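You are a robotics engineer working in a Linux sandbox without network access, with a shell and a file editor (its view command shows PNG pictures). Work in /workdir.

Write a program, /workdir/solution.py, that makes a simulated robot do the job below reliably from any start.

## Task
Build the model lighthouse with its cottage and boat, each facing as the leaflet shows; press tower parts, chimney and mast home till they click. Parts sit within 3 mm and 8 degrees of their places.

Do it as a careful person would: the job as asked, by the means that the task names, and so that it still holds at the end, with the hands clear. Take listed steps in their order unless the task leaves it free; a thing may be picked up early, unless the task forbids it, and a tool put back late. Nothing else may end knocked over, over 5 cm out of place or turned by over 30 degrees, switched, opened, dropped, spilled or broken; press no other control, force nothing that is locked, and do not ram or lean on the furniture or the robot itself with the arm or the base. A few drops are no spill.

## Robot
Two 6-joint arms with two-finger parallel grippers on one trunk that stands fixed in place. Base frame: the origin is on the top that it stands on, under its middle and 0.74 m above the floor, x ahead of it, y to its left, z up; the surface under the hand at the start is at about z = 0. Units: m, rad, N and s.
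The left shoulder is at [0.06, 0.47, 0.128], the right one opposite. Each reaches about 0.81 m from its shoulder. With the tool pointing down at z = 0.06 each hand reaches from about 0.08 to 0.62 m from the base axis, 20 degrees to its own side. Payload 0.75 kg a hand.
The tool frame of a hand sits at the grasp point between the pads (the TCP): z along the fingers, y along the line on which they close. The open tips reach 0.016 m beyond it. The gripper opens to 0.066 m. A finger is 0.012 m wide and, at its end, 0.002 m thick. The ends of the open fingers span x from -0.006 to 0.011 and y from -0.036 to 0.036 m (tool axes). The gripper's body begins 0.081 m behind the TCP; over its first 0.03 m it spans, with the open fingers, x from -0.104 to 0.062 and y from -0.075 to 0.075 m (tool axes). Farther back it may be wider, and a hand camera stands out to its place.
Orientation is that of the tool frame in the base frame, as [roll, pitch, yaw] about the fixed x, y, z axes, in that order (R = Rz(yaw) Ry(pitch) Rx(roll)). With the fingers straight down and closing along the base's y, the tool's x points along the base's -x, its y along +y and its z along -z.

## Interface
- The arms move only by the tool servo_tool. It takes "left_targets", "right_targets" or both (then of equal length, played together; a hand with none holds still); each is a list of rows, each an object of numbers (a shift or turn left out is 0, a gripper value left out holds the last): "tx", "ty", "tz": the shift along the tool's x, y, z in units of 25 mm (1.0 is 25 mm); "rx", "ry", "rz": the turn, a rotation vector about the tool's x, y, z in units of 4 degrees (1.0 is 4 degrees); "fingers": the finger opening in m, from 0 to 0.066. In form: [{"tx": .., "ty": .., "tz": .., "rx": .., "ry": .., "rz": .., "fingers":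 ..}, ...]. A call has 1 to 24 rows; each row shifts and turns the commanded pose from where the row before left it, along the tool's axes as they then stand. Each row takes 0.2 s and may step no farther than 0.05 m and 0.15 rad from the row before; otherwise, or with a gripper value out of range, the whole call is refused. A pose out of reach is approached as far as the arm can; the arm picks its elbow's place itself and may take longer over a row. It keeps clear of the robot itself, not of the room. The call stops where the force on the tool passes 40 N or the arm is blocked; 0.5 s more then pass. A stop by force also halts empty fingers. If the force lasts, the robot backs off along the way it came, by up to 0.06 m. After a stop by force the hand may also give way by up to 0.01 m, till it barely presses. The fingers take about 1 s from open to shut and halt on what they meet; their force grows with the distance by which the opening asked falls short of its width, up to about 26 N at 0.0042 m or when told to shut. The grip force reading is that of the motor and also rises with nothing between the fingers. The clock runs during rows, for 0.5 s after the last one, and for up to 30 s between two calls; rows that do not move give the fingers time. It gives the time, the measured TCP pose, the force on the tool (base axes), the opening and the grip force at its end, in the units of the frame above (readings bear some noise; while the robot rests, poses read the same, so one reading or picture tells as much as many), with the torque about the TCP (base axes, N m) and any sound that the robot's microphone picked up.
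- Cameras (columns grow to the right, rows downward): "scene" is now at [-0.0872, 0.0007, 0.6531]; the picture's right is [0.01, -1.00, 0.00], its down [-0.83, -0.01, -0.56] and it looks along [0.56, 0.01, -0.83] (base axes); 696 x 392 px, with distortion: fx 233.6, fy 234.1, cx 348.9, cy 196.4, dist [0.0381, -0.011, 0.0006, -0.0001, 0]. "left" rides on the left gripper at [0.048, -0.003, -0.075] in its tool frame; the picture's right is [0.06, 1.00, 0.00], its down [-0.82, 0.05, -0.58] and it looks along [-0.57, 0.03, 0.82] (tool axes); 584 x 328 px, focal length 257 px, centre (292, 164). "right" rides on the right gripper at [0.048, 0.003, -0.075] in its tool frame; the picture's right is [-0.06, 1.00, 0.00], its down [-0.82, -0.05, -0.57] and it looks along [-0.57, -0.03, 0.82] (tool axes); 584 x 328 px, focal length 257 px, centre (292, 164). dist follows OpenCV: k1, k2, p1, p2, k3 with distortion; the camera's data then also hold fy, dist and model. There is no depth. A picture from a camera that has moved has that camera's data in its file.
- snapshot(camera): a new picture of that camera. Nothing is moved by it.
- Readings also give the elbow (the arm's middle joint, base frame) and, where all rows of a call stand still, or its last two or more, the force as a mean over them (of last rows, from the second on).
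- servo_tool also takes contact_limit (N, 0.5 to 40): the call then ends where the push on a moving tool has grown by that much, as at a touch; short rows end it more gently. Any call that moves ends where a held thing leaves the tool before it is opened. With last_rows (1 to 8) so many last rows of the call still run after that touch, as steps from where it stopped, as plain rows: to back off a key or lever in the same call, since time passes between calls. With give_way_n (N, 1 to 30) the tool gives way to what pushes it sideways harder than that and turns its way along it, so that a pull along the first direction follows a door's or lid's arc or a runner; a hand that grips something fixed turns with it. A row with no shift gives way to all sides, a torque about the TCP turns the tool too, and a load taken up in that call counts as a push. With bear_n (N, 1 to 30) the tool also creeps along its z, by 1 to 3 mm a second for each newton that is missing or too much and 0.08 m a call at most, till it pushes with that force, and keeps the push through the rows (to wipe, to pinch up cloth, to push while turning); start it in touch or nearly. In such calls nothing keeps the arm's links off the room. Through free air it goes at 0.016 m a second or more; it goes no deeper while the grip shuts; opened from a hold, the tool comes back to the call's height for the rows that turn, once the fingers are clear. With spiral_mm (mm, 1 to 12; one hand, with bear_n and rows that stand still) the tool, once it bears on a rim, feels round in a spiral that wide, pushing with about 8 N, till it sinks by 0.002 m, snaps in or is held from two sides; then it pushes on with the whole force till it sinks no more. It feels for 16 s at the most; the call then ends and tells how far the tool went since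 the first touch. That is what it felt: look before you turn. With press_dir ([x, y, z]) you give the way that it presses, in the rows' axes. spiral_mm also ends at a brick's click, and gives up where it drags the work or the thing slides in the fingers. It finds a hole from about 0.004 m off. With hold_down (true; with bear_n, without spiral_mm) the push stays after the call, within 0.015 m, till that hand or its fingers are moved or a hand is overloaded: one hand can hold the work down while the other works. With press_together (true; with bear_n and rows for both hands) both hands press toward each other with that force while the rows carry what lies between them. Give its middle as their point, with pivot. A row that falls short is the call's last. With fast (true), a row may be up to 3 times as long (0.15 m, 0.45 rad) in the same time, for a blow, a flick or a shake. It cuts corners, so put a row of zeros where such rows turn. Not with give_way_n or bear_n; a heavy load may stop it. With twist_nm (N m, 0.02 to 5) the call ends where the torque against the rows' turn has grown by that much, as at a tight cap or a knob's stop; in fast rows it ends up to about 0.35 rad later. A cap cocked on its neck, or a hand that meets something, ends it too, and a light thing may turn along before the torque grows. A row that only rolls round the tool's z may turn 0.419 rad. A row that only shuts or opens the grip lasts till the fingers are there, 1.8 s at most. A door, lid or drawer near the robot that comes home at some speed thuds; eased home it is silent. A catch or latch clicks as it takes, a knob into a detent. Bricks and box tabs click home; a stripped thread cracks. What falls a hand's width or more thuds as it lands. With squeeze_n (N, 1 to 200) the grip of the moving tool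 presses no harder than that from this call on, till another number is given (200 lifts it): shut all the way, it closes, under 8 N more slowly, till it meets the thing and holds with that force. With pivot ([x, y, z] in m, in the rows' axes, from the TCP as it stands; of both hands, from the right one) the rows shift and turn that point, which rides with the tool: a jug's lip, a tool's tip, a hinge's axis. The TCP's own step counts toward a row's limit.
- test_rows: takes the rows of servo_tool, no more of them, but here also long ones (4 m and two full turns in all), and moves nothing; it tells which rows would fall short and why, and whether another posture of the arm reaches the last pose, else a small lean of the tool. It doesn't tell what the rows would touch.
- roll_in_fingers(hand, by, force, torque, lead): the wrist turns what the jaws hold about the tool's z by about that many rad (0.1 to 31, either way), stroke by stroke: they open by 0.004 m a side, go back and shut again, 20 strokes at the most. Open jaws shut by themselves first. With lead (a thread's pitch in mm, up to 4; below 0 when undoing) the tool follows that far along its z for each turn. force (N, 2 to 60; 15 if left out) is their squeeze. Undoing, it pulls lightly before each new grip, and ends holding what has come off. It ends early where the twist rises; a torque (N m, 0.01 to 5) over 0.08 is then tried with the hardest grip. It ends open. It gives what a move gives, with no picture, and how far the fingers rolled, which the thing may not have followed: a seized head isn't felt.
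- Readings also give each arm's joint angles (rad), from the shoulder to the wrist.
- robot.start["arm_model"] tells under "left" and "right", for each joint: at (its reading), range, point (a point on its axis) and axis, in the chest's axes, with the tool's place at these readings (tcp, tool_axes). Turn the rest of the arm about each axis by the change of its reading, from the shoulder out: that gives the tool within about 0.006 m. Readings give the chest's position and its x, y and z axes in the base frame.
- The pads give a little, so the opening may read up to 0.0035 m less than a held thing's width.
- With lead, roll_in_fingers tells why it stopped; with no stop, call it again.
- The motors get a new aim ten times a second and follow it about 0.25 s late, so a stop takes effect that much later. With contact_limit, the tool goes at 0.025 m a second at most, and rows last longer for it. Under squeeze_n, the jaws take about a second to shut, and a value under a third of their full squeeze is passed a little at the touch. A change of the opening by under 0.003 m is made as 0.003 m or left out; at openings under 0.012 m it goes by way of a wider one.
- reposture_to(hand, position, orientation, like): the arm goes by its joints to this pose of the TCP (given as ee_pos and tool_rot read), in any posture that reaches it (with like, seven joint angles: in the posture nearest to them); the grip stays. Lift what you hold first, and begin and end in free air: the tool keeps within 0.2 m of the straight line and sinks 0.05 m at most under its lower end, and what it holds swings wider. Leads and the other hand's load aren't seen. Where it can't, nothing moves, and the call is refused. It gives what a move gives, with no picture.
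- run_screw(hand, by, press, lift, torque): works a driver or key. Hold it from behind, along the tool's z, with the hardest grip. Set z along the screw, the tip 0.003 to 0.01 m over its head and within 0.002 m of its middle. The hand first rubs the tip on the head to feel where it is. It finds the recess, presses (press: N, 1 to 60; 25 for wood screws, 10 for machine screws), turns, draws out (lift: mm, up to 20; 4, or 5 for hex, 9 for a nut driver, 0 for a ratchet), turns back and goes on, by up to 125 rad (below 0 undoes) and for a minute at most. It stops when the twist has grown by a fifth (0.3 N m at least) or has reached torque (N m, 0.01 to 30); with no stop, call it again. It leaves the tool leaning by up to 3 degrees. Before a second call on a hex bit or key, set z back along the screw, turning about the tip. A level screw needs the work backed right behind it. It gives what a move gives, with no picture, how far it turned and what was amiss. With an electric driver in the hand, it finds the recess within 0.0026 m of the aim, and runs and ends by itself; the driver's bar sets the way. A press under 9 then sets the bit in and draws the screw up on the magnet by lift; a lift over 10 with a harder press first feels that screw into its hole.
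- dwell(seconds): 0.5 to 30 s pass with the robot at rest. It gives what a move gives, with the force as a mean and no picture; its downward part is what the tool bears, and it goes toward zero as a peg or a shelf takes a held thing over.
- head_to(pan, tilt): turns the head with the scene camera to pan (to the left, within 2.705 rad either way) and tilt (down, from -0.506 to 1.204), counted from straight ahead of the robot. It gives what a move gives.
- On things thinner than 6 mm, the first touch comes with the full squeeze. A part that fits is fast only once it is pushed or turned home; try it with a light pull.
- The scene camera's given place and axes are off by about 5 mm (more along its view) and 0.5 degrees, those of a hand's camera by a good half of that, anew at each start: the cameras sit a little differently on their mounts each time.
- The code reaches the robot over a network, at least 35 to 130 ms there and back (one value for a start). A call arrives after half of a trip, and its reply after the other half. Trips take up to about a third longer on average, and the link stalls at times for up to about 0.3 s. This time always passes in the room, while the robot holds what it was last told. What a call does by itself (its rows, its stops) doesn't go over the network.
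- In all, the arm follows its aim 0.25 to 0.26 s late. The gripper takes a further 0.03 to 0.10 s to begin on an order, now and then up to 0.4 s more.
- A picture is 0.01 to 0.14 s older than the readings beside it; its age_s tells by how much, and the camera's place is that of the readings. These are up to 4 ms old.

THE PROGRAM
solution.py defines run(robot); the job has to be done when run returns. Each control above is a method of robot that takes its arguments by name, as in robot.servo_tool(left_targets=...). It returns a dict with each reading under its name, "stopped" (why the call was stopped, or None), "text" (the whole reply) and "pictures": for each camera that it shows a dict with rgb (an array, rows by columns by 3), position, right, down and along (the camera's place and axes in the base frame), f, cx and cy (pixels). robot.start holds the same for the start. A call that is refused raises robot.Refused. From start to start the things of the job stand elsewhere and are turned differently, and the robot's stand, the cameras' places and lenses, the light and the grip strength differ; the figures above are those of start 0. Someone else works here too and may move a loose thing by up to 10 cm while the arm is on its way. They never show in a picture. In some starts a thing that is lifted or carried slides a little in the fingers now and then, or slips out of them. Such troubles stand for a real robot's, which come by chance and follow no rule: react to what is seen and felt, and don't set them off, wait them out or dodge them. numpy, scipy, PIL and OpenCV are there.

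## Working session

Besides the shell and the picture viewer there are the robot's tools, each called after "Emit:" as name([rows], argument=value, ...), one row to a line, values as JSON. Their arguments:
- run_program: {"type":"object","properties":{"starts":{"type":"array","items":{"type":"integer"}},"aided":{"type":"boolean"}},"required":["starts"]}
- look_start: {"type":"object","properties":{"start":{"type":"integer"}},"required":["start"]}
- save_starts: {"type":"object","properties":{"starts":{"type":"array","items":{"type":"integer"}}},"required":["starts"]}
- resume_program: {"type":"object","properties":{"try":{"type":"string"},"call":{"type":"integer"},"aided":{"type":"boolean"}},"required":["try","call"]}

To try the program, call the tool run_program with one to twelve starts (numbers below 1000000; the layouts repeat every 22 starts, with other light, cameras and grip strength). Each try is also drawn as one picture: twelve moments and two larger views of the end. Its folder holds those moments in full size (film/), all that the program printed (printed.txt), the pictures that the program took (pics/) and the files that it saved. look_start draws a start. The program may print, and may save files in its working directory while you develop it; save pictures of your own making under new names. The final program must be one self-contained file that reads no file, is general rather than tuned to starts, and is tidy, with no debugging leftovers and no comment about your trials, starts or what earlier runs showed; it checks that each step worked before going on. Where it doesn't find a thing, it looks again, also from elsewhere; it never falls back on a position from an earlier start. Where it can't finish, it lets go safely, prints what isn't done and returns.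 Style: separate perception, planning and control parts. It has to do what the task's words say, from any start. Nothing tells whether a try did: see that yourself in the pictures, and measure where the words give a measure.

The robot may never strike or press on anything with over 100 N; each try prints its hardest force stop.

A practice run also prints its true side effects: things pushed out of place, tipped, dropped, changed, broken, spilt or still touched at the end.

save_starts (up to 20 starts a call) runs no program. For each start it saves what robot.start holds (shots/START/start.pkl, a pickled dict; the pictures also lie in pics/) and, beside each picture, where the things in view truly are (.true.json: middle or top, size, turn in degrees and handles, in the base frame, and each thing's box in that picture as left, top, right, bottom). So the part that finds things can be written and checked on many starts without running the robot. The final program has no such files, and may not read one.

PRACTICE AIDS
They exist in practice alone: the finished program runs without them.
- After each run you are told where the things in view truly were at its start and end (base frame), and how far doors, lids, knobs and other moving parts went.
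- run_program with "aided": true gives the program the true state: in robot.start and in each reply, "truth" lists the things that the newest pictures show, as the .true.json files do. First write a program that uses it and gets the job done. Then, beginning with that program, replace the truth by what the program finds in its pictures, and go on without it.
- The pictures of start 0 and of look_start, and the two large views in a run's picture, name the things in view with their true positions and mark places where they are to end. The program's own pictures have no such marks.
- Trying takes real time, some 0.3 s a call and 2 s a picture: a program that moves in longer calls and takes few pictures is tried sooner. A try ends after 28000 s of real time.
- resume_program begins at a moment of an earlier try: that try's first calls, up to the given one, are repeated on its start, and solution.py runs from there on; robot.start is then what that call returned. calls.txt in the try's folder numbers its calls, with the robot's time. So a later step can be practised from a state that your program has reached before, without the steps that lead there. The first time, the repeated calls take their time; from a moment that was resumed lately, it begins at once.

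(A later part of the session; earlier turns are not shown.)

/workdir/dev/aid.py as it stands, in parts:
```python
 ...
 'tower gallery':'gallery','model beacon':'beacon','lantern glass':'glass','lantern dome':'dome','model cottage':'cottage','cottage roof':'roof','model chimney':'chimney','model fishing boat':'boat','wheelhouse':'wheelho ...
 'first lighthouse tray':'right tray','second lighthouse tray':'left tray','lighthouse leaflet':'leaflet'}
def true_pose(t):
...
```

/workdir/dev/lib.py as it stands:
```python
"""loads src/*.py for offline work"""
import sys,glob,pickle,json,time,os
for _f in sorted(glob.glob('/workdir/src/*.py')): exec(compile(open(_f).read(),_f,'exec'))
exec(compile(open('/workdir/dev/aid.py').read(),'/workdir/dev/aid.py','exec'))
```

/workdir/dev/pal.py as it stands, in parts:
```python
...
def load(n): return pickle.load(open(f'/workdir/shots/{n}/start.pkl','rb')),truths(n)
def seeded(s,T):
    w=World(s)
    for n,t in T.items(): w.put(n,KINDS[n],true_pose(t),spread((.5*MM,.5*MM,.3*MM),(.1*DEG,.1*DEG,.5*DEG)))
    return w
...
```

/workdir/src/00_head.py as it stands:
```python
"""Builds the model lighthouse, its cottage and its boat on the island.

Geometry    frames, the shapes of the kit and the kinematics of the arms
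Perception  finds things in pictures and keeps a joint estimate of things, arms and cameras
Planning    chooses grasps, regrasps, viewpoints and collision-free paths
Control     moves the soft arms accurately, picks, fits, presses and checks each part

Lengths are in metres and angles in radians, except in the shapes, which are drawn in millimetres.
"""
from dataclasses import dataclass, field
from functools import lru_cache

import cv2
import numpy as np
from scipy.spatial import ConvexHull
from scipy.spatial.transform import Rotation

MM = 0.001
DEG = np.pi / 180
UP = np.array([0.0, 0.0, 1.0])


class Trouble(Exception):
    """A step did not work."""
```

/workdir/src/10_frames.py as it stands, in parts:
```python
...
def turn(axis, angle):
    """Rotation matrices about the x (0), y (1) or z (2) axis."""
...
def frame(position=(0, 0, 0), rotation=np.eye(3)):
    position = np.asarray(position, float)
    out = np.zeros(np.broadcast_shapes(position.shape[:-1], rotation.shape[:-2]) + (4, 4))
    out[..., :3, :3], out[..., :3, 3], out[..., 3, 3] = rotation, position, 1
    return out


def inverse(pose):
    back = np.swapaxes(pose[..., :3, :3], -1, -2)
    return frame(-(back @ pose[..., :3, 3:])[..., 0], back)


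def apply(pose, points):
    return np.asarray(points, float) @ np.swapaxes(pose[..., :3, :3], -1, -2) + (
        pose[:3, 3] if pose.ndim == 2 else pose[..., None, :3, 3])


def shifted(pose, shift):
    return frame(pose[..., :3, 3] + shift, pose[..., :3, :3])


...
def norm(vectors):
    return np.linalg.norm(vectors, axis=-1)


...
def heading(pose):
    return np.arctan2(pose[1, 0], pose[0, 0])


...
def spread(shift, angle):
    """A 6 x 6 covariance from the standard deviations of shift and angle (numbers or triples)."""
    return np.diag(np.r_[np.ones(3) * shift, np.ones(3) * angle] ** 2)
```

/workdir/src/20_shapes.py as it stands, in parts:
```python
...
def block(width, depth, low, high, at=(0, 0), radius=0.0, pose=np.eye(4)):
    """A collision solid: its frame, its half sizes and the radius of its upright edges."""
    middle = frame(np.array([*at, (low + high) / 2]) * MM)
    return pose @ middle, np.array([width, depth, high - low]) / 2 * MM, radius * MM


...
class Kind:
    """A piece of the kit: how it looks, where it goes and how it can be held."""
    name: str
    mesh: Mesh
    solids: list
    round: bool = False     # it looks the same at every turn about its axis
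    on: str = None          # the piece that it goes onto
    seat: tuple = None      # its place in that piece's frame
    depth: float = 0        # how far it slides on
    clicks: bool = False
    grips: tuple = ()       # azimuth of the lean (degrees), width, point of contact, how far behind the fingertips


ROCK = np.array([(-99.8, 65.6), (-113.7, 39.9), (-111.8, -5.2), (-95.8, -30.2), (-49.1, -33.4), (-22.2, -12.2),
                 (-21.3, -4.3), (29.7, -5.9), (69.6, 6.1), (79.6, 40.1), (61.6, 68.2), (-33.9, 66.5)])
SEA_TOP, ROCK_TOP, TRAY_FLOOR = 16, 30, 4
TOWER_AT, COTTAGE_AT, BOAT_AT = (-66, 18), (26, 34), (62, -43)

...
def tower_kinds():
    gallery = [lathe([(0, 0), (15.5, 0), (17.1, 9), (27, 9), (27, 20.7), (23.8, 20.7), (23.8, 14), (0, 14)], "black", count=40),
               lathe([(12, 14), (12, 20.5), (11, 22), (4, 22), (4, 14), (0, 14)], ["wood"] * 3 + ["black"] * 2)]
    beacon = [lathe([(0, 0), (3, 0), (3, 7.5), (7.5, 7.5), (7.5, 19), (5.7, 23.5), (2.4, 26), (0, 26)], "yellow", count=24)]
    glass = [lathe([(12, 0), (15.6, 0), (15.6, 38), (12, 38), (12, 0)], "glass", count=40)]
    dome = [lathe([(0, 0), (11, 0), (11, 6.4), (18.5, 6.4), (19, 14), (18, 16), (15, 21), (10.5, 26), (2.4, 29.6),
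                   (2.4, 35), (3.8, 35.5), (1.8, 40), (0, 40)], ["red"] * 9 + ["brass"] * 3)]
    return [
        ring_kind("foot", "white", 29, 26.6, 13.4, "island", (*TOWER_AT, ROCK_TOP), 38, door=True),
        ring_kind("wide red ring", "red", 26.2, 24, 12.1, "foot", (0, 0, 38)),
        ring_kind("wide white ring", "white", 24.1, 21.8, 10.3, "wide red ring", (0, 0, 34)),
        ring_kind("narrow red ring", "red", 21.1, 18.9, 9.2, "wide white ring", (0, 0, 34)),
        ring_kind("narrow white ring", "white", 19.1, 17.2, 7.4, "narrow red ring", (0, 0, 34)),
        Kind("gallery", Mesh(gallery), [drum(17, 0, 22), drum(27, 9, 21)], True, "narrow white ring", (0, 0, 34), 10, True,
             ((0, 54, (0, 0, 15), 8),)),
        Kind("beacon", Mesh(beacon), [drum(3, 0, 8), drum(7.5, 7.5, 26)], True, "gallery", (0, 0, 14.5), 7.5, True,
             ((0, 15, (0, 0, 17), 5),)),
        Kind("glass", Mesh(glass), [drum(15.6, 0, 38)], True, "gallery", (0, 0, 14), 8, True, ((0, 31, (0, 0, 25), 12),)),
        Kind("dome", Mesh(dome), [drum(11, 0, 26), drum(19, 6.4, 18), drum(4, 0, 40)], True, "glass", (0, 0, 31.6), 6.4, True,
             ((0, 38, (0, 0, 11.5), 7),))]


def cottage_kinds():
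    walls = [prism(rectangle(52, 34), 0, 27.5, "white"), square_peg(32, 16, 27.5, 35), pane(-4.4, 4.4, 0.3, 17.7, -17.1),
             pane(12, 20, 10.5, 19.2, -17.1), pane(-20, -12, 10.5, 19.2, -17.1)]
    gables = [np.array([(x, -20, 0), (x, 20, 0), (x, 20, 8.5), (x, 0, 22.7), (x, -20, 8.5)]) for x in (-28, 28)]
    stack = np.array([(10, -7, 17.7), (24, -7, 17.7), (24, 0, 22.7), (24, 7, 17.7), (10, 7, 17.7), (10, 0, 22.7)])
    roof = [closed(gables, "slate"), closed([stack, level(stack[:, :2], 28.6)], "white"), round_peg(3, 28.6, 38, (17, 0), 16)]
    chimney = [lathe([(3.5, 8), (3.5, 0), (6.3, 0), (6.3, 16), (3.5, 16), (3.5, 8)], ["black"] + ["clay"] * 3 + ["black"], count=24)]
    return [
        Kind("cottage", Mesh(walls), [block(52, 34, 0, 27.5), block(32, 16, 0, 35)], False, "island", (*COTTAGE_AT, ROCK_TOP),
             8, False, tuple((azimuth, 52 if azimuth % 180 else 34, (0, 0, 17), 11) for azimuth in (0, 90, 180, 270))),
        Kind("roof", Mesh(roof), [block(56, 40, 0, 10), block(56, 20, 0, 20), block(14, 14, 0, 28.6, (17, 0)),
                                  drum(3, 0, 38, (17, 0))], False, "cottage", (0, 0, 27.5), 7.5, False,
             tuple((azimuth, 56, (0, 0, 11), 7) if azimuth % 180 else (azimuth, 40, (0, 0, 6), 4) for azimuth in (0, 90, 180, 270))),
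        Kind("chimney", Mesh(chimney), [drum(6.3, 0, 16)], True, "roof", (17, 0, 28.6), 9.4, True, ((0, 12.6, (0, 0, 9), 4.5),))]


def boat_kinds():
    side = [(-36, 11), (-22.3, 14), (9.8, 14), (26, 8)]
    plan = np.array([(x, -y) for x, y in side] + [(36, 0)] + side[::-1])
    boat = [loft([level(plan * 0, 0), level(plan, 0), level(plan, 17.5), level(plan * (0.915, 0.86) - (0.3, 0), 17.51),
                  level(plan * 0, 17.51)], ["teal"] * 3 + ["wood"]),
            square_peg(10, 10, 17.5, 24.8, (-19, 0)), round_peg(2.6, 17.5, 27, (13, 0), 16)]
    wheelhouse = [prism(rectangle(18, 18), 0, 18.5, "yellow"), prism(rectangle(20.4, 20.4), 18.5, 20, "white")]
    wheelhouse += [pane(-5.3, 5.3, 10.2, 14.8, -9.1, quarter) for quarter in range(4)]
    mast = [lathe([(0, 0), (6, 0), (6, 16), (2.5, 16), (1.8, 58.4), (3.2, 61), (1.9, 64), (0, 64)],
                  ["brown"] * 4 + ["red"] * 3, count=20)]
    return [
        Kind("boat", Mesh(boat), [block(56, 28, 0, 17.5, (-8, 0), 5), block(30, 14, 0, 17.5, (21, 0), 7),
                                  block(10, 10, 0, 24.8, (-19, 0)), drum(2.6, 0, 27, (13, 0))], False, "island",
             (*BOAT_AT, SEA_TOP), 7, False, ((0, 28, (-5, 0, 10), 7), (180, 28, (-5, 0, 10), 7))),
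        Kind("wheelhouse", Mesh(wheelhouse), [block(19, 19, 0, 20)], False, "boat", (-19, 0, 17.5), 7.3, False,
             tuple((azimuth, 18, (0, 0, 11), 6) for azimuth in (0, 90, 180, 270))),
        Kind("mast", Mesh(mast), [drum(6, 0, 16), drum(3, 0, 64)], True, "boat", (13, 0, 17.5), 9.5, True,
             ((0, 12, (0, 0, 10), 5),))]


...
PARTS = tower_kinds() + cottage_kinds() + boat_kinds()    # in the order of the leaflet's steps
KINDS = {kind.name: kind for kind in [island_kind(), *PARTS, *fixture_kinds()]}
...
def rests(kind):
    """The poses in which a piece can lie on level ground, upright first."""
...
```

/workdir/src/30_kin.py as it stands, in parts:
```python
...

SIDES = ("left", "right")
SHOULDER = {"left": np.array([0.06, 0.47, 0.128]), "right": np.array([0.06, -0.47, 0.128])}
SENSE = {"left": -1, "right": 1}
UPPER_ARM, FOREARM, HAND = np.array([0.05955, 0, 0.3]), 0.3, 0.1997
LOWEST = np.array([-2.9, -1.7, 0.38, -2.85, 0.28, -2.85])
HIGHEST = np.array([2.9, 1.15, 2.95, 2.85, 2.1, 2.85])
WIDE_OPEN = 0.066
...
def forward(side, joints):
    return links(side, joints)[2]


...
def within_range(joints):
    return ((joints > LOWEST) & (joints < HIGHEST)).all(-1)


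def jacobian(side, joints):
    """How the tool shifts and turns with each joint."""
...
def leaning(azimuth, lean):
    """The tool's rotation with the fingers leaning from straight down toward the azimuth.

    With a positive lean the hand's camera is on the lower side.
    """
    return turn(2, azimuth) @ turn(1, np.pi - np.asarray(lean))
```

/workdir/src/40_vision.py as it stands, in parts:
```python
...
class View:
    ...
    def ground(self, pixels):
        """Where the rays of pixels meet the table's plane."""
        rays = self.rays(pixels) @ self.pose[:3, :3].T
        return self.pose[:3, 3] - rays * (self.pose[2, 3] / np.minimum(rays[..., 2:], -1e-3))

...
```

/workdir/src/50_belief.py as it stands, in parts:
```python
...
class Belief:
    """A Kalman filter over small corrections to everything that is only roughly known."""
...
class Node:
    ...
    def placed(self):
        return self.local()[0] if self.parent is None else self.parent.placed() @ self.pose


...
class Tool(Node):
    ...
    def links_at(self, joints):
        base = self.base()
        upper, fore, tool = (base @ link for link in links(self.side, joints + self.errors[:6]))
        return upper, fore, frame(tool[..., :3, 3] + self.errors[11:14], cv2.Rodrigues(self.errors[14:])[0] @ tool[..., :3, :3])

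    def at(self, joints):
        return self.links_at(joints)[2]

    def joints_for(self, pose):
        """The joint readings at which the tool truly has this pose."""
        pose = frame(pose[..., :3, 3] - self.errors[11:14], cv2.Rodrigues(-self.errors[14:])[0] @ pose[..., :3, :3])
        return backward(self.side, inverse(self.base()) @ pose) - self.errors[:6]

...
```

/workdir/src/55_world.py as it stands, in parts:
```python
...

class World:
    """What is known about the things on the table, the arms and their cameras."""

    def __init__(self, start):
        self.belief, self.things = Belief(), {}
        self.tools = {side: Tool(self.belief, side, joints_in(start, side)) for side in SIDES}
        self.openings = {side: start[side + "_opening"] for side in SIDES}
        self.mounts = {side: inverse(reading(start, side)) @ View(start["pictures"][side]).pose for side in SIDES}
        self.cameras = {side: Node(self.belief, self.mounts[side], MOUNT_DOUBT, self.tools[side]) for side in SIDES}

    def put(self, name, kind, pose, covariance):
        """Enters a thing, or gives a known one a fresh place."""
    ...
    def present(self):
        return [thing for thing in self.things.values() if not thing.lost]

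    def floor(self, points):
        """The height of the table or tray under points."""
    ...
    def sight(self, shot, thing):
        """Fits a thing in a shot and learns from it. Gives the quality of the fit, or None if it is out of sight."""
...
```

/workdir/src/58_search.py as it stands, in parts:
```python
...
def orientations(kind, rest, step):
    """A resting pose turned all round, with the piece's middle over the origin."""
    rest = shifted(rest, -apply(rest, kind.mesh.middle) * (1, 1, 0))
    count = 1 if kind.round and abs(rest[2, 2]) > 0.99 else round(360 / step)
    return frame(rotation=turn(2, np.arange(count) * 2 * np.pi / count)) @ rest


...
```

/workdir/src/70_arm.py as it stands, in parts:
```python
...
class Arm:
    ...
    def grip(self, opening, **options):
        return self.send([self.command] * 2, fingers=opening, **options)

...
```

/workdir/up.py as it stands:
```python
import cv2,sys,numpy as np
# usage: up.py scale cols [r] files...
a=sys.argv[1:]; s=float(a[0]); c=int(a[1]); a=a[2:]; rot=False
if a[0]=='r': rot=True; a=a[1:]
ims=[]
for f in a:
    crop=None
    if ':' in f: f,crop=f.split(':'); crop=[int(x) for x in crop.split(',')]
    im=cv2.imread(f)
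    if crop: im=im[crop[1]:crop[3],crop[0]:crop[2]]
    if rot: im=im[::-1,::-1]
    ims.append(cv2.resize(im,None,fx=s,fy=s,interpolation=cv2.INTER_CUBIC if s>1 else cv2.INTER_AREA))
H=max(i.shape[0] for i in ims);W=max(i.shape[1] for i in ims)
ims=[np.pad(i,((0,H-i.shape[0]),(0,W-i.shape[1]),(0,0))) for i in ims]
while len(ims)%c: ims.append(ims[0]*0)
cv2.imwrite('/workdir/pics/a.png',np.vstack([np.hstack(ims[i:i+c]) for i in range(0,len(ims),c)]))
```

```bash
cd /workdir && ls; ls runs 2>/dev/null | head -30; cat build.py; python3 up.py 2 1 start0/pics/000_scene.png; python3 - <<'E'
import json
d=json.load(open('/workdir/shots/0/pics/000_scene.true.json'))
print(d.keys())
for t in d['things']: print(t)
E
```

```text
build.py
dev
pics
runs
shots
solution.py
src
start0
tab.py
up.py
002_start1
004_start0
005_start0
006_start0
007_start0
008_start0
009_start0
010_start0
011_start0
012_start0
013_start0
013_start3
014_start3
015_start3
"""python3 build.py [extra.py ...]  -> solution.py (src/*.py + extras)"""
import sys,glob
def source(extra=()):
    parts=[open(f).read().strip('\n') for f in sorted(glob.glob('/workdir/src/*.py'))+list(extra)]
    return '\n\n\n'.join(parts)+'\n'
if __name__=='__main__':
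    open('/workdir/solution.py','w').write(source(sys.argv[1:]))
dict_keys(['time_s', 'things'])
{'name': 'model island', 'centre': [0.52, -0.01, 0.02], 'size': [0.24, 0.15, 0.04], 'yaw': 90.0, 'tilt': 0, 'foot_top_z': [0.0, 0.04], 'box': [324, 141, 392, 173]}
{'name': 'model beacon', 'centre': [0.637, -0.3, 0.02], 'size': [0.015, 0.015, 0.026], 'yaw': 91.0, 'tilt': 0, 'foot_top_z': [0.007, 0.033]}
{'name': 'model cottage', 'centre': [0.396, 0.059, 0.018], 'size': [0.052, 0.034, 0.035], 'yaw': -36.0, 'tilt': 0, 'foot_top_z': [0.0, 0.035], 'box': [329, 173, 347, 192]}
{'name': 'cottage roof', 'centre': [0.422, 0.295, 0.023], 'size': [0.056, 0.04, 0.038], 'yaw': -12.0, 'tilt': 0, 'foot_top_z': [0.004, 0.042], 'box': [262, 166, 280, 184]}
{'name': 'model fishing boat', 'centre': [0.528, 0.366, 0.018], 'size': [0.072, 0.028, 0.027], 'yaw': -128.0, 'tilt': 0, 'foot_top_z': [0.004, 0.031], 'box': [248, 146, 264, 160]}
{'name': 'wheelhouse', 'centre': [0.603, 0.241, 0.014], 'size': [0.02, 0.02, 0.02], 'yaw': -98.0, 'tilt': 0, 'foot_top_z': [0.004, 0.024], 'box': [289, 136, 296, 143]}
{'name': 'tower foot', 'centre': [0.441, -0.23, 0.028], 'size': [0.057, 0.057, 0.048], 'yaw': 76.0, 'tilt': 0, 'foot_top_z': [0.004, 0.052], 'box': [412, 161, 431, 180]}
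{'name': 'wide red tower ring', 'centre': [0.538, -0.384, 0.026], 'size': [0.053, 0.053, 0.044], 'yaw': 91.0, 'tilt': 0, 'foot_top_z': [0.004, 0.048], 'box': [450, 144, 468, 158]}
{'name': 'wide white tower ring', 'centre': [0.631, -0.223, 0.026], 'size': [0.048, 0.048, 0.044], 'yaw': 91.0, 'tilt': 0, 'foot_top_z': [0.004, 0.048], 'box': [405, 125, 418, 141]}
{'name': 'narrow red tower ring', 'centre': [0.532, -0.299, 0.026], 'size': [0.043, 0.043, 0.044], 'yaw': 91.0, 'tilt': 0, 'foot_top_z': [0.004, 0.048], 'box': [428, 144, 443, 159]}
{'name': 'narrow white tower ring', 'centre': [0.638, -0.378, 0.026], 'size': [0.038, 0.038, 0.044], 'yaw': 91.0, 'tilt': 0, 'foot_top_z': [0.004, 0.048], 'box': [445, 124, 454, 138]}
{'name': 'tower gallery', 'centre': [0.438, -0.385, 0.015], 'size': [0.054, 0.054, 0.022], 'yaw': 91.0, 'tilt': 0, 'foot_top_z': [0.004, 0.026], 'box': [457, 164, 475, 178]}
{'name': 'lantern glass', 'centre': [0.437, -0.305, 0.023], 'size': [0.031, 0.031, 0.038], 'yaw': 91.0, 'tilt': 0, 'foot_top_z': [0.004, 0.042], 'box': [437, 164, 450, 177]}
{'name': 'lantern dome', 'centre': [0.536, -0.219, 0.024], 'size': [0.038, 0.038, 0.04], 'yaw': 91.0, 'tilt': 0, 'foot_top_z': [0.004, 0.044], 'box': [408, 145, 419, 156]}
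{'name': 'model chimney', 'centre': [0.684, 0.086, 0.007], 'size': [0.013, 0.013, 0.016], 'yaw': -141.0, 'tilt': 90, 'foot_top_z': [0.0, 0.013]}
{'name': 'model mast', 'centre': [0.627, 0.204, 0.036], 'size': [0.012, 0.012, 0.064], 'yaw': 89.0, 'tilt': 0, 'foot_top_z': [0.004, 0.068]}
```

View /workdir/pics/a.png

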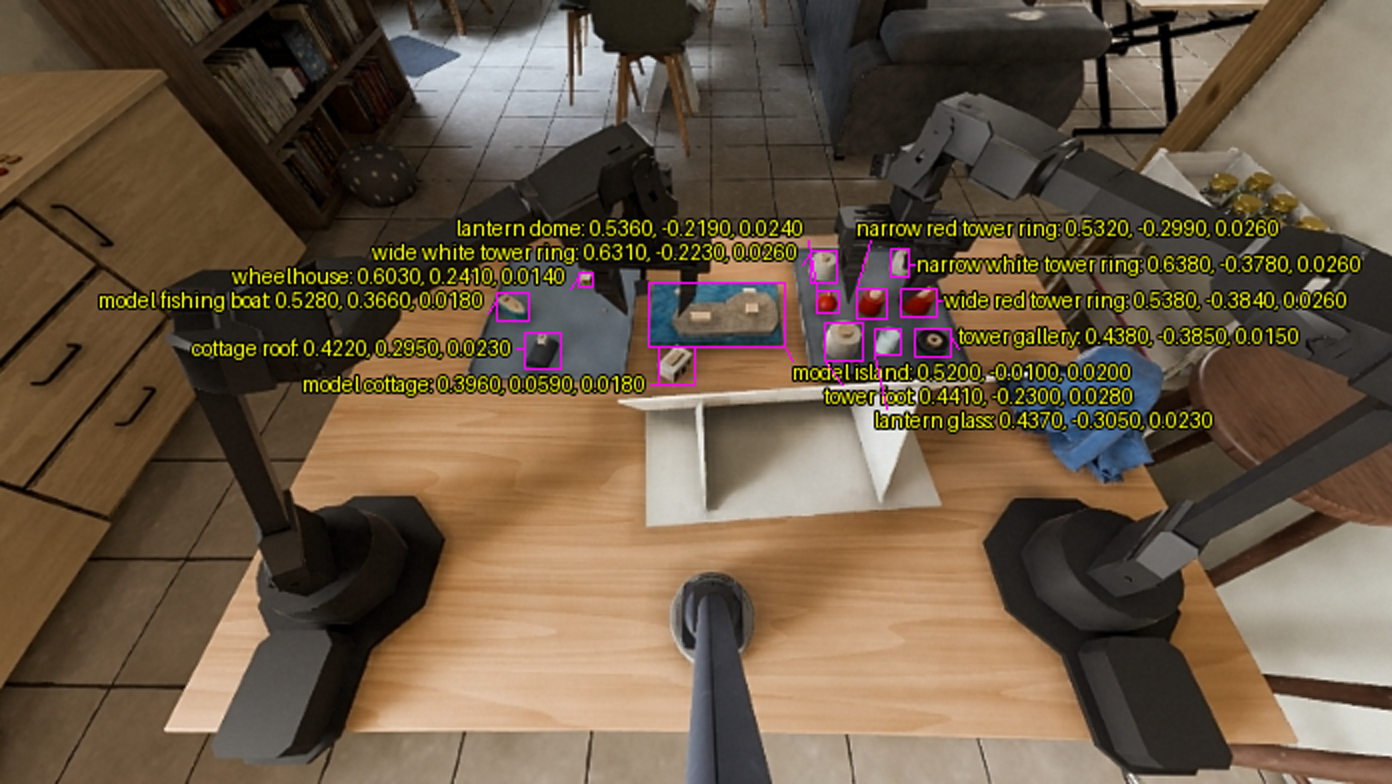

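```bash
cd /workdir && cat > src/60_room.py <<'E'
# ======================================================================================
# Planning: what is in the way
# ======================================================================================

FAR = 0.04    # wider gaps aren't told apart

# Balls that fill the links of an arm: x, y, z and radius
UPPER_BALLS = np.array([(0, 0, z, 28) for z in (100, 140, 180, 220, 255)] + [(0, 0, 290, 48), (60, 0, 300, 56)]) * MM
FORE_BALLS = np.array([(0, 0, 55, 45), (0, 0, 105, 34), (0, 0, 150, 34), (0, 0, 200, 38), (0, 0, 250, 38), (0, 0, 300, 42)]) * MM
HAND_BALLS = np.array([(0, 0, -165, 40), (0, 0, -130, 40), (-82, 0, -115, 32), (-50, 0, -122, 30)] + [
    (x, y * side, z, radius) for x, y, z, radius in ((46, 9, -90, 20), (0, 22, -105, 32), (0, 57, -98, 26))
    for side in (1, -1)]) * MM
FINGER_BALLS = np.array([(2.5 + x * side, y, z, radius) for side in (1, -1) for x, y, z, radius in (
    (5, 1, 15, 1), (5, 2, 9, 2.5), (5.5, 3.5, 0, 4), (6, 5.5, -12, 6), (7, 8, -27, 9), (8, 11, -45, 12), (8, 14, -65, 16))]) * MM


def hand_balls(opening):
    finger = FINGER_BALLS + (0, opening / 2, 0, 0)
    return np.vstack([HAND_BALLS, finger, finger * (1, -1, 1, 1)])


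@lru_cache
def piece_balls(kind):
    points = kind.mesh.scatter(50)[0]
    return np.c_[points, np.full(len(points), 0.15 * kind.mesh.radius)]


def carried(pose, balls):
    centres = apply(pose, balls[:, :3])
    return np.concatenate([centres, np.broadcast_to(balls[:, 3:], centres.shape[:-1] + (1,))], -1)


def arm_balls(tool, joints, hand):
    """The balls of an arm at these joint readings; hand are those that ride with the tool."""
    return np.concatenate([carried(link, balls) for link, balls in zip(tool.links_at(joints), (UPPER_BALLS, FORE_BALLS, hand))], -2)


def arm_solids(tool):
    upper, fore, hand = tool.links_at(tool.joints)
    return [block(70, 90, 0, 335, pose=upper), block(84, 100, -45, 340, radius=40, pose=fore),
            block(170, 150, -170, -70, (-20, 0), 40, hand), block(40, 100, -70, 18, pose=hand)]


class Room:
    """Everything that one arm has to keep clear of."""

    def __init__(self, world, side=None, without=()):
        self.ground, self.groups = world.ground, []
        for thing in world.present():
            if thing not in without and (side is None or thing.parent is not world.tools[side]):
                self.add([(thing.placed() @ pose, half, radius) for pose, half, radius in thing.kind.solids])
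        if side is not None:
            self.add(arm_solids(world.tools[OTHER[side]]))

    def add(self, solids):
        middles = np.array([pose[:3, 3] for pose, _, _ in solids])
        extents = np.array([np.abs(pose[:3, :3]) @ half for pose, half, _ in solids])
        self.groups.append(((middles - extents).min(0), (middles + extents).max(0),
                            [(inverse(pose), half, radius) for pose, half, radius in solids]))

    def gaps(self, balls):
        """How far each ball is from the nearest obstacle."""
        points, radii = balls[..., :3].reshape(-1, 3), balls[..., 3].ravel()
        distances = np.minimum(self.ground.distance(points), FAR + radii)
        lows, highs = points.T - distances, points.T + distances
        for low, high, solids in self.groups:
            near = np.flatnonzero(((highs > low[:, None]) & (lows < high[:, None])).all(0))
            for to_solid, half, radius in solids if len(near) else ():
                outside = np.abs(apply(to_solid, points[near])) - half
                beside = norm(np.maximum(outside[:, :2] + radius, 0)) - radius
                distances[near] = np.minimum(distances[near], np.hypot(np.maximum(beside, 0), np.maximum(outside[:, 2], 0)))
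        return (distances - radii).reshape(balls.shape[:-1])


def riding_balls(world, side):
    """The balls of a hand as it is now, and of what it holds."""
    held = [carried(thing.pose, piece_balls(thing.kind)) for thing in world.present() if thing.parent is world.tools[side]]
    return np.vstack([hand_balls(world.openings[side]), *held])


def shortfall(value, wanted, span):
    return (np.maximum(wanted - value, 0) / span) ** 2


def strain(joints):
    """How awkward a posture is; infinite where it is too near the limits."""
    cost = (shortfall(joints[..., 2], 0.95, 0.3) + shortfall(joints[..., 4], 0.65, 0.25) + shortfall(-joints[..., 4], -1.7, 0.3)
            + 0.15 * joints[..., 3] ** 2 + 0.05 * joints[..., 5] ** 2)
    return np.where(((joints > LOWEST + LEEWAY) & (joints < HIGHEST - LEEWAY)).all(-1), cost, np.inf)


LEEWAY = np.array([0.1, 0.1, 0.15, 0.15, 0.06, 0.15])


# ======================================================================================
# Planning: paths
# ======================================================================================

TRAVEL = np.array([0.5, 0.5, 0.4, 0.2, 0.2, 0.1])    # about so far the hand moves with each radian of a joint


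def between(start, end, step=0.012):
    return np.linspace(start, end, int(np.abs(end - start) @ TRAVEL / step) + 2)


def plan_path(world, side, goal, margin=0.02):
    """Joint angles to go through to reach the goal. The margin is kept except close to both ends."""
    tool, room, hand = world.tools[side], Room(world, side), riding_balls(world, side)
    ends = arm_balls(tool, np.array([tool.joints, goal]), hand)
    end_gaps = room.gaps(ends)

    def free(path):
        balls = arm_balls(tool, path, hand)
        needed = (end_gaps[:, None] + 0.25 * norm(balls[..., :3] - ends[:, None, :, :3])).min(0)
        return (room.gaps(balls) > np.minimum(needed, margin) - 2 * MM).all(1)

    if free(between(tool.joints, goal)).all():
        return [goal]
    random = np.random.default_rng(0)
    for scatter in (0.5, 1, 2):
        nodes = tool.joints + np.clip(random.uniform(-0.3, 1.3, (150, 1)), 0, 1) * (goal - tool.joints)
        nodes += scatter * random.random((150, 1)) * random.normal((0, -0.6, 0.2, 0, 0, 0), (0.25, 0.4, 0.5, 0.3, 0.4, 0.2), (150, 6))
        nodes = np.vstack([tool.joints, goal, nodes[within_range(nodes) & free(nodes)][:70]])
        lengths, checked = norm((nodes[:, None] - nodes) * TRAVEL) + 0.03, set()
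        for _ in range(400):
            total, next_node = dijkstra(lengths, indices=1, return_predecessors=True)
            if np.isinf(total[0]):
                break
            route = [0]
            while route[-1] != 1:
                route.append(next_node[route[-1]])
            for a, b in zip(route, route[1:]):
                if (a, b) not in checked and not free(between(nodes[a], nodes[b])).all():
                    lengths[a, b] = lengths[b, a] = np.inf
                    break
                checked.add((a, b))
            else:
                return list(nodes[route[1:]])
    if margin > 0.008:
        return plan_path(world, side, goal, margin / 2)
    raise Trouble(f"there is no free path for the {side} arm")


# ======================================================================================
# Planning: viewpoints
# ======================================================================================

CLEAR_RAY = np.array([-0.27, 0, 0.963])    # in the tool frame: the hand's camera looks past the fingertips along it


def plan_view(world, sides, target, distance, merit, margin=0.025):
    """The arm and the joint angles for a look at a target; merit rates lines of sight. None if there is no way."""
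    azimuths, leans = np.meshgrid(np.arange(0, 360, 15) * DEG, np.arange(-40, 56, 7.5) * DEG)
    rotations = np.tile(leaning(azimuths.ravel(), leans.ravel()), (3, 1, 1))
    scales = np.repeat([1, 1.25, 1.6], azimuths.size)
    sights = rotations @ CLEAR_RAY
    eyes = target - sights * (distance * scales)[:, None]
    best = (np.inf, None)
    for side in sides:
        tool, room = world.tools[side], Room(world, side)
        joints = tool.joints_for(frame(eyes - rotations @ world.mounts[side][:3, 3], rotations))
        cost = 0.3 * strain(joints) + 2 * (scales - 1) - merit(sights) + 0.5 * norm((joints - tool.joints) * TRAVEL)
        fit = np.flatnonzero(np.isfinite(cost))
        if len(fit):
            clear = room.gaps(arm_balls(tool, joints[fit], riding_balls(world, side))).min(1) > margin
            line = np.linspace(eyes[fit], target - sights[fit] * 0.06, 16, axis=1)
            hidden = room.gaps(np.pad(line, ((0, 0), (0, 0), (0, 1)), constant_values=0.008)).min(1) < 0
            cost = np.where(clear, cost[fit] + 3 * hidden, np.inf)
            if cost.min() < best[0]:
                best = (cost.min(), (side, joints[fit[cost.argmin()]]))
    return best[1]
E
cat > src/64_holds.py <<'E'
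# ======================================================================================
# Planning: grasps and regrasps
# ======================================================================================

STIFFNESS = np.array([50, 370, 330, 12, 44, 12])    # of the joints, in N m / rad
PAD = np.array([2.5, 0, 16]) * MM                   # the middle of the fingers' ends in the tool frame
STEEPEST = 62 * DEG
REGRASP = 4                                         # the cost of one more move


@lru_cache
def grasps(kind):
    """The tool's poses in a piece's frame with which it can be held, and the widths that the fingers meet."""
    poses, widths = [], []
    for azimuth, width, contact, bite in kind.grips:
        rotations = leaning(azimuth * DEG, np.arange(-180, 180, 5) * DEG)
        poses.append(frame(np.array(contact) * MM - rotations @ (PAD - UP * bite * MM), rotations))
        widths += [width * MM] * len(rotations)
    return np.concatenate(poses), np.array(widths)


def opening_for(width):
    return min(width + 0.016, WIDE_OPEN)


def approach(kind, tool, fitting):
    """The shifts from a tool's pose at a piece to the station just over it, and to the one clear of it."""
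    over = UP * (kind.rise + 12) * MM if fitting else UP * 0.02
    return over, over + (-0.04 * tool[..., :3, 2] if fitting else 0.045 * UP + 0 * tool[..., :3, 2])


def yielding(side, joints, force):
    """How far the joints give under a force that the fingertips exert."""
    matrix = jacobian(side, joints)
    torque = np.cross(forward(side, joints)[..., :3, :3] @ (PAD / 2), force)
    return ((matrix[..., :3, :] * force[:, None]).sum(-2) + (matrix[..., 3:, :] * torque[..., None]).sum(-2)) / STIFFNESS


@dataclass
class Move:
    """One arm takes a piece from where it is and puts it elsewhere."""
    side: str
    grasp: np.ndarray       # the tool in the piece's frame
    width: float
    source: np.ndarray      # the poses of the piece; a round one is turned about its axis to suit the grasp
    target: np.ndarray
    final: bool             # the target is its seat


class Station:
    """A place where a piece can stand, with the cost of holding it there by each arm and grasp."""

    def __init__(self, world, thing, pose, fitting=False):
        self.world, self.thing, self.fitting, self.checked = world, thing, fitting, False
        self.poses = spun(thing.kind, pose)
        held = grasps(thing.kind)[0]
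        upward = self.poses[:, 2, :3] @ held[:, :3, :3]
        self.grasp, self.spin = np.nonzero((upward[..., 2] < -np.cos(STEEPEST)) & (np.abs(upward[..., 1]) < 0.14))
        self.tools = self.poses[self.spin] @ held[self.grasp]
        self.shifts = [0 * UP, *approach(thing.kind, self.tools, fitting)]
        self.joints = {side: np.array([world.tools[side].joints_for(shifted(self.tools, shift)) for shift in self.shifts])
                       for side in SIDES}
        self.costs = {side: self.posture_costs(side) for side in SIDES}

    def posture_costs(self, side):
        joints = self.joints[side]
        lean = np.arctan2(-self.tools[:, 2, 0], -self.tools[:, 2, 2])
        cost = strain(joints).max(0) + np.where(np.ptp(joints, axis=0).max(1) < 0.9, 0, np.inf)
        cost += ((lean - 22 * DEG) / ((30 if self.fitting else 50) * DEG)) ** 2
        if self.fitting and self.thing.kind.clicks:
            cost += (norm(yielding(side, joints[0], -20 * UP)) / 0.1) ** 2
        return np.where(np.isfinite(cost), cost, np.inf)

    def check(self):
        """Adds the cost of coming close to other things."""
        kind, widths = self.thing.kind, grasps(self.thing.kind)[1][self.grasp]
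        for side in SIDES:
            room = Room(self.world, without=[self.thing])
            for width in np.unique(widths):
                some = np.flatnonzero(np.isfinite(self.costs[side]) & (widths == width))
                joints = self.joints[side][:, some]
                hand = np.vstack([hand_balls(opening_for(width)), hand_balls(width)[len(HAND_BALLS):]])
                balls = arm_balls(self.world.tools[side], np.r_[joints, [joints[1:].mean(0)]], hand)
                gaps = room.gaps(balls).min(0)
                wanted = 3 * MM + 0.35 * balls[0, ..., 3]
                load = room.gaps(carried(shifted(self.poses[self.spin[some]], self.shifts[2][some]), piece_balls(kind))).min(1)
                self.costs[side][some] += np.where((gaps.min(1) > 0) & (load > 0), shortfall(gaps, wanted, wanted).sum(1)
                                                   + shortfall(load, 0.015, 0.015), np.inf)
        self.checked = True

    def table(self):
        """The least cost for each arm and grasp."""
        table = np.full((2, len(grasps(self.thing.kind)[0])), np.inf)
        for row, side in zip(table, SIDES):
            np.minimum.at(row, self.grasp, self.costs[side])
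        return table.ravel()

    def pose_for(self, side, grasp):
        return self.poses[self.spin[np.where(self.grasp == grasp, self.costs[side], np.inf).argmin()]]


def spun(kind, pose):
    """The poses of a piece that differ from this one only by its symmetry, as far as they suit a level grip."""
    if not kind.round:
        return pose @ frame(rotation=turn(2, np.arange(kind.fold) * 2 * np.pi / kind.fold))
    if abs(pose[2, 2]) > 0.97:
        return pose @ frame(rotation=turn(2, np.arange(0, 360, 10) * DEG))
    return pose @ frame(rotation=turn(2, np.arctan2(pose[2, 1], pose[2, 0]) + np.array([0, np.pi])))


def free_spots(world, thing):
    """Level places on the table and the trays where a piece can be put down with room around it."""
    (x, y), (depth, width) = WORKSPACE
    places = np.mgrid[x - depth:x + depth:0.01, y - width:y + width:0.01, 0:1].reshape(3, -1).T
    radius = thing.kind.mesh.radius
    places = places[world.ground.firm(places, radius + 0.03)]
    places[:, 2] = world.floor(places)
    room = Room(world, without=[thing])
    ring = np.c_[turn(2, np.arange(12) * 30 * DEG)[:, 0] * (radius + 0.008), np.full(12, MM)]
    around = carried(frame(places + 0.008 * UP), np.r_[ring, ring * (0.5, 0.5, 1, 1)])
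    places = places[room.gaps(around).min(1) > 0.006]
    space = room.gaps(np.c_[places + 0.04 * UP, np.zeros(len(places))]) - radius
    spots = []
    for place in places[np.argsort(-space, kind="stable")][:(space > 0.003).sum()]:
        if not spots or norm(np.array(spots) - place).min() > 0.045:
            spots.append(place)
    return spots


def cheapest_chain(stations):
    """The stations and holds (arm and grasp) of the cheapest way from the first station to the second."""
    tables = np.array([station.table() for station in stations])
    while True:
        to_go = np.where(np.arange(len(stations)) == 1, 0, np.inf)
        for _ in range(4):
            onward = (tables + to_go[:, None]).min(0)
            to_go = np.minimum(to_go, REGRASP + (tables + onward).min(1))
        if np.isinf(to_go[0]):
            return np.inf, []
        chain, index = [], 0
        while index != 1:
            hold = (tables[index] + onward).argmin()
            index = (tables[:, hold] + to_go).argmin()
            chain.append((hold, index))
        unchecked = [index for index in [0] + [index for _, index in chain] if not stations[index].checked]
        if not unchecked:
            return to_go[0], chain
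        for index in unchecked:
            stations[index].check()
            tables[index] = stations[index].table()


def plan_moves(world, thing, seat):
    """The moves that bring a piece to its seat, by way of other places if one grasp can't do it well."""
    kind = thing.kind
    stations = [Station(world, thing, thing.placed()), Station(world, thing, seat, fitting=True)]
    cost, chain = cheapest_chain(stations)
    if cost > 2 * REGRASP + min(stations[0].table()) + min(stations[1].table()) + 1 or not chain:
        resting = rests(kind)[:1] if thing.placed()[2, 2] > 0.9 else rests(kind)
        stations += [Station(world, thing, shifted(pose, spot)) for spot in free_spots(world, thing)
                     for rest in resting for pose in orientations(kind, rest, 30)]
        cost, chain = cheapest_chain(stations)
    if not chain:
        raise Trouble(f"no arm can bring the {thing.name} to its place")
    moves, (held, widths), source = [], grasps(kind), stations[0]
    for hold, index in chain:
        side, grasp = SIDES[hold // len(held)], hold % len(held)
        moves.append(Move(side, held[grasp], widths[grasp], source.pose_for(side, grasp),
                          stations[index].pose_for(side, grasp), index == 1))
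        source = stations[index]
    return moves
E
python3 - <<'E'
import re
p='/workdir/src/00_head.py'; s=open(p).read()
s=s.replace("from scipy.spatial import ConvexHull","from scipy.sparse.csgraph import dijkstra\nfrom scipy.spatial import ConvexHull"); open(p,'w').write(s)
p='/workdir/src/30_kin.py'; s=open(p).read()
s=s.replace('SIDES = ("left", "right")\n','SIDES = ("left", "right")\nOTHER = {"left": "right", "right": "left"}\n'); open(p,'w').write(s)
p='/workdir/src/20_shapes.py'; s=open(p).read()
s=s.replace("""how far behind the fingertips
""","""how far behind the fingertips
    fold: int = 1           # in so many turns about its axis it looks and fits the same
    rise: float = None      # how high over its seat it comes clear, if that is more than the depth

    def __post_init__(self):
        self.rise = self.rise or self.depth
""")
s=s.replace("((0, 31, (0, 0, 25), 12),)),","((0, 31, (0, 0, 25), 12),),\n             rise=27),")
s=s.replace("((0, 12.6, (0, 0, 9), 4.5),))]","((0, 12.6, (0, 0, 9), 4.5), (0, 12.6, (0, 0, 9), 1.5)))]")
s=s.replace("tuple((azimuth, 18, (0, 0, 11), 6) for azimuth in (0, 90, 180, 270))),","((0, 20, (0, 0, 12), 6),), fold=4),")
open(p,'w').write(s)
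p='/workdir/src/55_world.py'; s=open(p).read()
s=s.replace("self.belief, self.things = Belief(), {}","self.belief, self.things, self.ground = Belief(), {}, Ground()")
s=s.replace('''class World:''','''class Ground:
    """A map of the table: where it is, and where unknown things lie on it."""

    CELL, CLUTTER_TOP = 0.005, 0.15

    def __init__(self):
        self.low = WORKSPACE[0] - WORKSPACE[1] - 0.2
        self.shape = np.rint(2 * (WORKSPACE[1] + 0.2) / self.CELL).astype(int)
        self.inland, self.room = np.zeros(self.shape), np.ones(self.shape)

    def cells(self, points):
        return tuple(np.clip(((points[:, :2] - self.low) / self.CELL).astype(int), 0, self.shape - 1).T)

    def distance(self, points):
        """How far points are from the table and the clutter on it."""
        return np.minimum(points[:, 2], np.hypot(self.room[self.cells(points)], np.maximum(points[:, 2] - self.CLUTTER_TOP, 0)))

    def firm(self, points, margin):
        return self.inland[self.cells(points)] > margin


class World:''')
open(p,'w').write(s)
E
cat > dev/t16.py <<'E'
from pal import *
def seat_of(w,kind): return w.things[kind.on].placed()@frame(np.array(kind.seat)*MM)
def lean_of(T): return np.degrees(np.arctan2(-T[2,0],-T[2,2]))
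for n in map(int,sys.argv[1:]):
    s,T=load(n); w=seeded(s,T); g=w.ground
    X,Y=np.mgrid[:g.shape[0],:g.shape[1]]*g.CELL+g.low[:,None,None]; g.inland=np.minimum(.72-X,.6-abs(Y)); g.room=np.maximum(np.hypot(X-.33,Y+.62)-.13,0)
    print('layout',n,w.things['island'].pose[:2,3],round(np.degrees(heading(w.things['island'].pose))),'missing',[k for k in list(KINDS)[:-3]+['leaflet','right tray','left tray'] if k not in T])
    out=[]
    for k in PARTS:
        seat=seat_of(w,k)
        if k.name in T:
            t=time.time()
            try:
                M=plan_moves(w,w.things[k.name],seat); m=M[-1]; q=w.tools[m.side].joints_for(m.target@m.grasp)
                out.append('%s %s%d e%.2f r%.1f%s'%(k.name[:4]+k.name[-8:-5]*(' ' in k.name),''.join(m.side[0].upper() for m in M),round(lean_of(m.target@m.grasp)),q[2],q[3],' %.0fs'%(time.time()-t) if time.time()-t>1 else ''))
            except Trouble as e: out.append(k.name+' FAIL')
        w.put(k.name,k,seat,spread(MM,DEG))
    print('   ',' | '.join(out))
E
sed -i "s/for n,t in T.items(): w.put(n,KINDS\[n\]/for n,t in T.items(): w.put(n,KINDS['tray' if 'tray' in n else n]/" dev/pal.py
cd dev && time python3 t16.py 0 1 4 15
```

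```text
layout 0 [ 0.52 -0.01] 90 missing ['leaflet', 'right tray', 'left tray']
    foot R15 e1.02 r0.0 | widered R20 e1.09 r-0.0 | wideite R25 e1.15 r-0.0 | narrred R25 e1.05 r-0.0 | narrite R30 e1.08 r-0.0 | gall R30 e0.97 r-0.0 | beac R35 e1.06 r-0.0 | glas R35 e1.02 r-0.0 | dome R35 e0.94 r-0.0 | cott L30 e0.91 r-0.5 | roof L30 e0.88 r-0.5 | chimney FAIL | boat L45 e0.82 r0.8 | whee L50 e0.81 r0.9 | mast L25 e0.89 r0.0
layout 1 [0.506 0.002] 94 missing ['leaflet', 'right tray', 'left tray']
    foot R15 e1.01 r0.0 | widered R20 e1.09 r0.0 | wideite R25 e1.14 r0.0 | narrred R25 e1.05 r0.0 | narrite R30 e1.08 r0.0 | gall R30 e0.97 r0.0 | beac R35 e1.05 r0.0 | glas R35 e1.02 r0.0 | dome R35 e0.94 r0.0 | cott L25 e1.05 r0.3 | roof L25 e1.02 r0.3 | chim LR50 e1.31 r-0.7 57s | boat L25 e0.73 r0.4 | whee L30 e0.73 r0.4 | mast L25 e1.10 r-0.0
layout 4 [ 0.446 -0.046] -93 missing ['leaflet', 'right tray', 'left tray']
    foot R30 e0.90 r0.4 | widered R25 e0.87 r-0.0 | wideite R30 e0.95 r-0.0 | narrred R35 e1.00 r-0.0 | narrite R35 e0.89 r-0.0 | gall R40 e0.94 r-0.1 | beac R40 e0.87 r-0.1 | glas R45 e0.99 r-0.1 | dome R45 e0.92 r-0.1 | cott LR25 e1.21 r0.4 3s | roof FAIL | chimney FAIL | boat FAIL | whee L45 e0.70 r-0.8 | mast L30 e0.69 r0.2
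layout 15 [ 0.57 -0.06] 90 missing ['leaflet', 'right tray', 'left tray']
    foot R20 e1.09 r-0.0 | widered R20 e1.03 r-0.0 | wideite R30 e1.21 r-0.1 | narrred R25 e0.99 r-0.0 | narrite R30 e1.02 r-0.1 | gall R35 e1.06 r-0.1 | beac R35 e0.99 r-0.1 | glas R40 e1.10 r-0.1 | dome R40 e1.03 r-0.1 | cott LR35 e0.86 r-0.5 3s | roof L60 e0.70 r-1.1 | chimney FAIL | boat FAIL | wheelhouse FAIL | mast L45 e0.86 r0.0
real	1m35.838s
user	1m34.583s
sys	0m1.052s
```

```bash
cd /workdir/dev && ls ../src && cat > t17.py <<'E'
from pal import *
def seat_of(w,kind): return w.things[kind.on].placed()@frame(np.array(kind.seat)*MM)
def lean_of(T): return np.degrees(np.arctan2(-T[...,2,0],-T[...,2,2]))
def setup(n):
    s,T=load(n); w=seeded(s,T); g=w.ground
    X,Y=np.mgrid[:g.shape[0],:g.shape[1]]*g.CELL+g.low[:,None,None]; g.inland=np.minimum(.72-X,.6-abs(Y)); g.room=np.maximum(np.hypot(X-.33,Y+.62)-.13,0)
    return w,T
if __name__=='__main__':
  for a in sys.argv[1:]:
    n,name=a.split(':'); w,T=setup(int(n))
    for k in PARTS:
        seat=seat_of(w,k)
        if k.name==name: break
        w.put(k.name,k,seat,spread(MM,DEG))
    th=w.things[name]
    for st in (Station(w,th,th.placed()),Station(w,th,seat,True)):
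        print(a,'fitting',st.fitting,st.poses[0][:3,3],round(np.degrees(heading(st.poses[0]))))
        for ph in range(2):
            t=st.table().reshape(2,-1,72)
            for i,side in enumerate(SIDES):
                for gi in range(t.shape[1]):
                    ok=np.flatnonzero(np.isfinite(t[i,gi]))
                    if len(ok): print('   ','checked' if ph else 'ik',side,gi,' '.join('%d:%.0f'%(j*5-180,t[i,gi,j]) for j in ok))
            st.check()
E
python3 t17.py 0:chimney 4:roof 4:boat 15:boat 15:wheelhouse
```

```text
00_head.py
10_frames.py
20_shapes.py
30_kin.py
40_vision.py
50_belief.py
55_world.py
58_search.py
60_room.py
64_holds.py
70_arm.py
0:chimney fitting False [0.689 0.08  0.007] -96
    ik left 0 -35:1 -30:2 30:4 35:3
    ik left 1 -35:1 -30:2 30:4 35:3 40:3
0:chimney fitting True [0.486 0.033 0.086] 90
    ik left 0 -60:10 -55:9 -50:8 -45:7 -40:6 -35:5 -30:4 -25:4 -20:3 -15:4 15:2 20:0 25:0 30:0 35:1 40:1 45:2 50:3 55:4 60:5
    ik left 1 -60:10 -55:9 -50:8 -45:7 -40:6 -35:5 -30:4 -25:4 -20:3 -15:4 15:2 20:0 25:0 30:0 35:1 40:1 45:2 50:3 55:4 60:5
    ik right 0 -60:10 -55:9 -50:8 -45:7 -40:6 -35:5 -30:5 30:1 35:1 40:1 45:2 50:3 55:4 60:4
    ik right 1 -60:10 -55:9 -50:8 -45:7 -40:6 -35:5 -30:5 30:1 35:1 40:1 45:2 50:3 55:4 60:4
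    checked left 0 -60:11 -55:10 -50:9 -45:7 -40:6 -35:5 -30:4 -25:4 -20:3 -15:4 15:2 20:0 25:0 30:1 35:1 40:1 45:2 50:4 55:4 60:5
    checked left 1 -60:10 -55:9 -50:8 -45:7 -40:6 -35:5 -30:4 -25:4 -20:3 -15:4 15:2 20:0 25:0 30:0 35:1 40:1 45:2 50:3 55:4 60:5
    checked right 0 -60:11 -55:10 -50:8 -45:7 -40:6 -35:6 -30:6 30:4 35:3 40:3 45:2 50:3 55:4 60:5
    checked right 1 -60:10 -55:9 -50:8 -45:7 -40:6 -35:6 -30:6 30:3 35:2 40:2 45:2 50:3 55:4 60:5
4:roof fitting False [0.667 0.23  0.004] -68
    ik left 0 35:1 40:1 45:0 50:1 55:1 60:1
    ik left 1 35:1 40:0 45:0 50:1 55:1 60:1
    ik left 2 -60:3 -55:3 -50:2 -45:2 -40:2 -35:2
    ik left 3 -60:3 -55:3 -50:2 -45:2 -40:2 -35:2 -30:3
    checked left 0 35:1 40:1 45:0 50:1 55:1 60:2
    checked left 2 -45:2 -40:2 -35:2
4:roof fitting True [ 0.479 -0.074  0.057] -93
    ik left 0 45:2 50:1 55:2 60:2
    ik left 1 60:3
    ik left 2 -60:8 -55:7 -50:6 -45:6
    ik left 3 -60:9
    ik right 0 -60:8 -55:7 -50:6 -45:5 -40:5 -35:4 -30:3 -25:3 -20:2 -15:2 -10:2 -5:3
    ik right 1 10:1 15:0 20:0 25:0 30:0 35:0 40:1 45:1 50:1 55:2 60:2
    ik right 2 10:1 15:0 20:0 25:0 30:0 35:0 40:1 45:1 50:1 55:2 60:2
    ik right 3 -60:8 -55:7 -50:6 -45:5 -40:5 -35:4 -30:3 -25:3 -20:2 -15:2 -10:2 -5:3
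    checked left 1 60:3
    checked left 3 -60:9
    checked right 0 -60:8 -55:7 -50:6 -45:5 -40:5 -35:4 -30:3 -25:3 -20:2 -15:2 -10:2 -5:3
    checked right 1 30:1 35:0 40:1 45:1 50:1 55:2 60:2
    checked right 2 25:0 30:0 35:0 40:1 45:1 50:1 55:2 60:2
    checked right 3 -60:8 -55:7 -50:6 -45:5 -40:5 -35:4 -30:3 -25:4
4:boat fitting False [0.57  0.306 0.004] 130
    ik left 0 -60:3 -55:3 -50:3 -45:2 -40:2 -35:2 -30:1 -25:1 -20:1 -15:1 -10:1 -5:1 0:1 5:1 10:1
    ik left 1 -10:2 -5:1 0:0 5:0 10:0 15:0 20:0 25:0 30:0 35:0 40:1 45:1 50:1 55:1 60:1
    checked left 0 -45:2 -40:2 -35:2 -30:1 -25:1 -20:1 -15:1 -10:1 -5:1 0:1 5:1 10:1
    checked left 1 -10:2 -5:1 0:0 5:0 10:0 15:0 20:0 25:0 30:0 35:0 40:1 45:1 50:1 55:1 60:2
4:boat fitting True [ 0.4   -0.106  0.016] -93
    ik left 0 30:1 35:0 40:0 45:1 50:1 55:2 60:2
    ik left 1 -60:8 -55:7 -50:6 -45:5 -40:5 -35:4 -30:4
    ik right 0 -60:8 -55:7 -50:6 -45:5 -40:5 -35:4 -30:3 -25:3 -20:2 -15:2 -10:1 -5:1 0:1 5:1 10:0 15:0 20:1
    ik right 1 -20:4 -15:2 -10:1 -5:1 0:1 5:0 10:0 15:0 20:0 25:0 30:0 35:0 40:1 45:1 50:1 55:2 60:2
    checked right 0 -50:8 -45:7 -40:6 -35:5 -30:5 -25:4 -20:3 -15:3 -10:2 -5:1 0:1 5:1 10:1 15:1 20:3
    checked right 1 -20:5 -15:3 -10:2 -5:1 0:1 5:1 10:1 15:1 20:1 25:1 30:2 35:2 40:2 45:3 50:3 55:3 60:3
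15:boat fitting False [0.574 0.209 0.004] -177
    ik left 0 -60:3 -55:3 -50:3 -45:2 -40:2 -35:2 -30:1 -25:1 -20:1 -15:1 -10:1 -5:1
    ik left 1 5:1 10:0 15:0 20:0 25:0 30:0 35:0 40:0 45:1 50:1 55:1 60:1
    checked left 0 -45:2 -40:2 -35:2 -30:1 -25:1 -20:1 -15:1 -10:1 -5:1
    checked left 1 5:1 10:0 15:0 20:0 25:0 30:0 35:0 40:0 45:1 50:1
15:boat fitting True [0.613 0.002 0.016] 90
15:wheelhouse fitting False [0.492 0.232 0.004] -112
    ik left 0 -60:3 -55:3 -50:2 -45:2 -40:2 -35:1 -30:1 -25:1 -20:1 -15:1 -10:0 -5:0 0:0 5:0 10:0 15:0 20:0 25:0 30:0 35:0 40:0 45:1 50:1 55:1 60:1
    checked left 0 -45:2 -40:2 -35:1 -30:1 -25:1 -20:1 -15:1 -10:0 -5:0 0:0 5:0 10:0 15:0 20:0 25:0 30:0 35:0 40:0 45:1 50:1 55:1 60:1
15:wheelhouse fitting True [ 0.613 -0.017  0.034] 90
```

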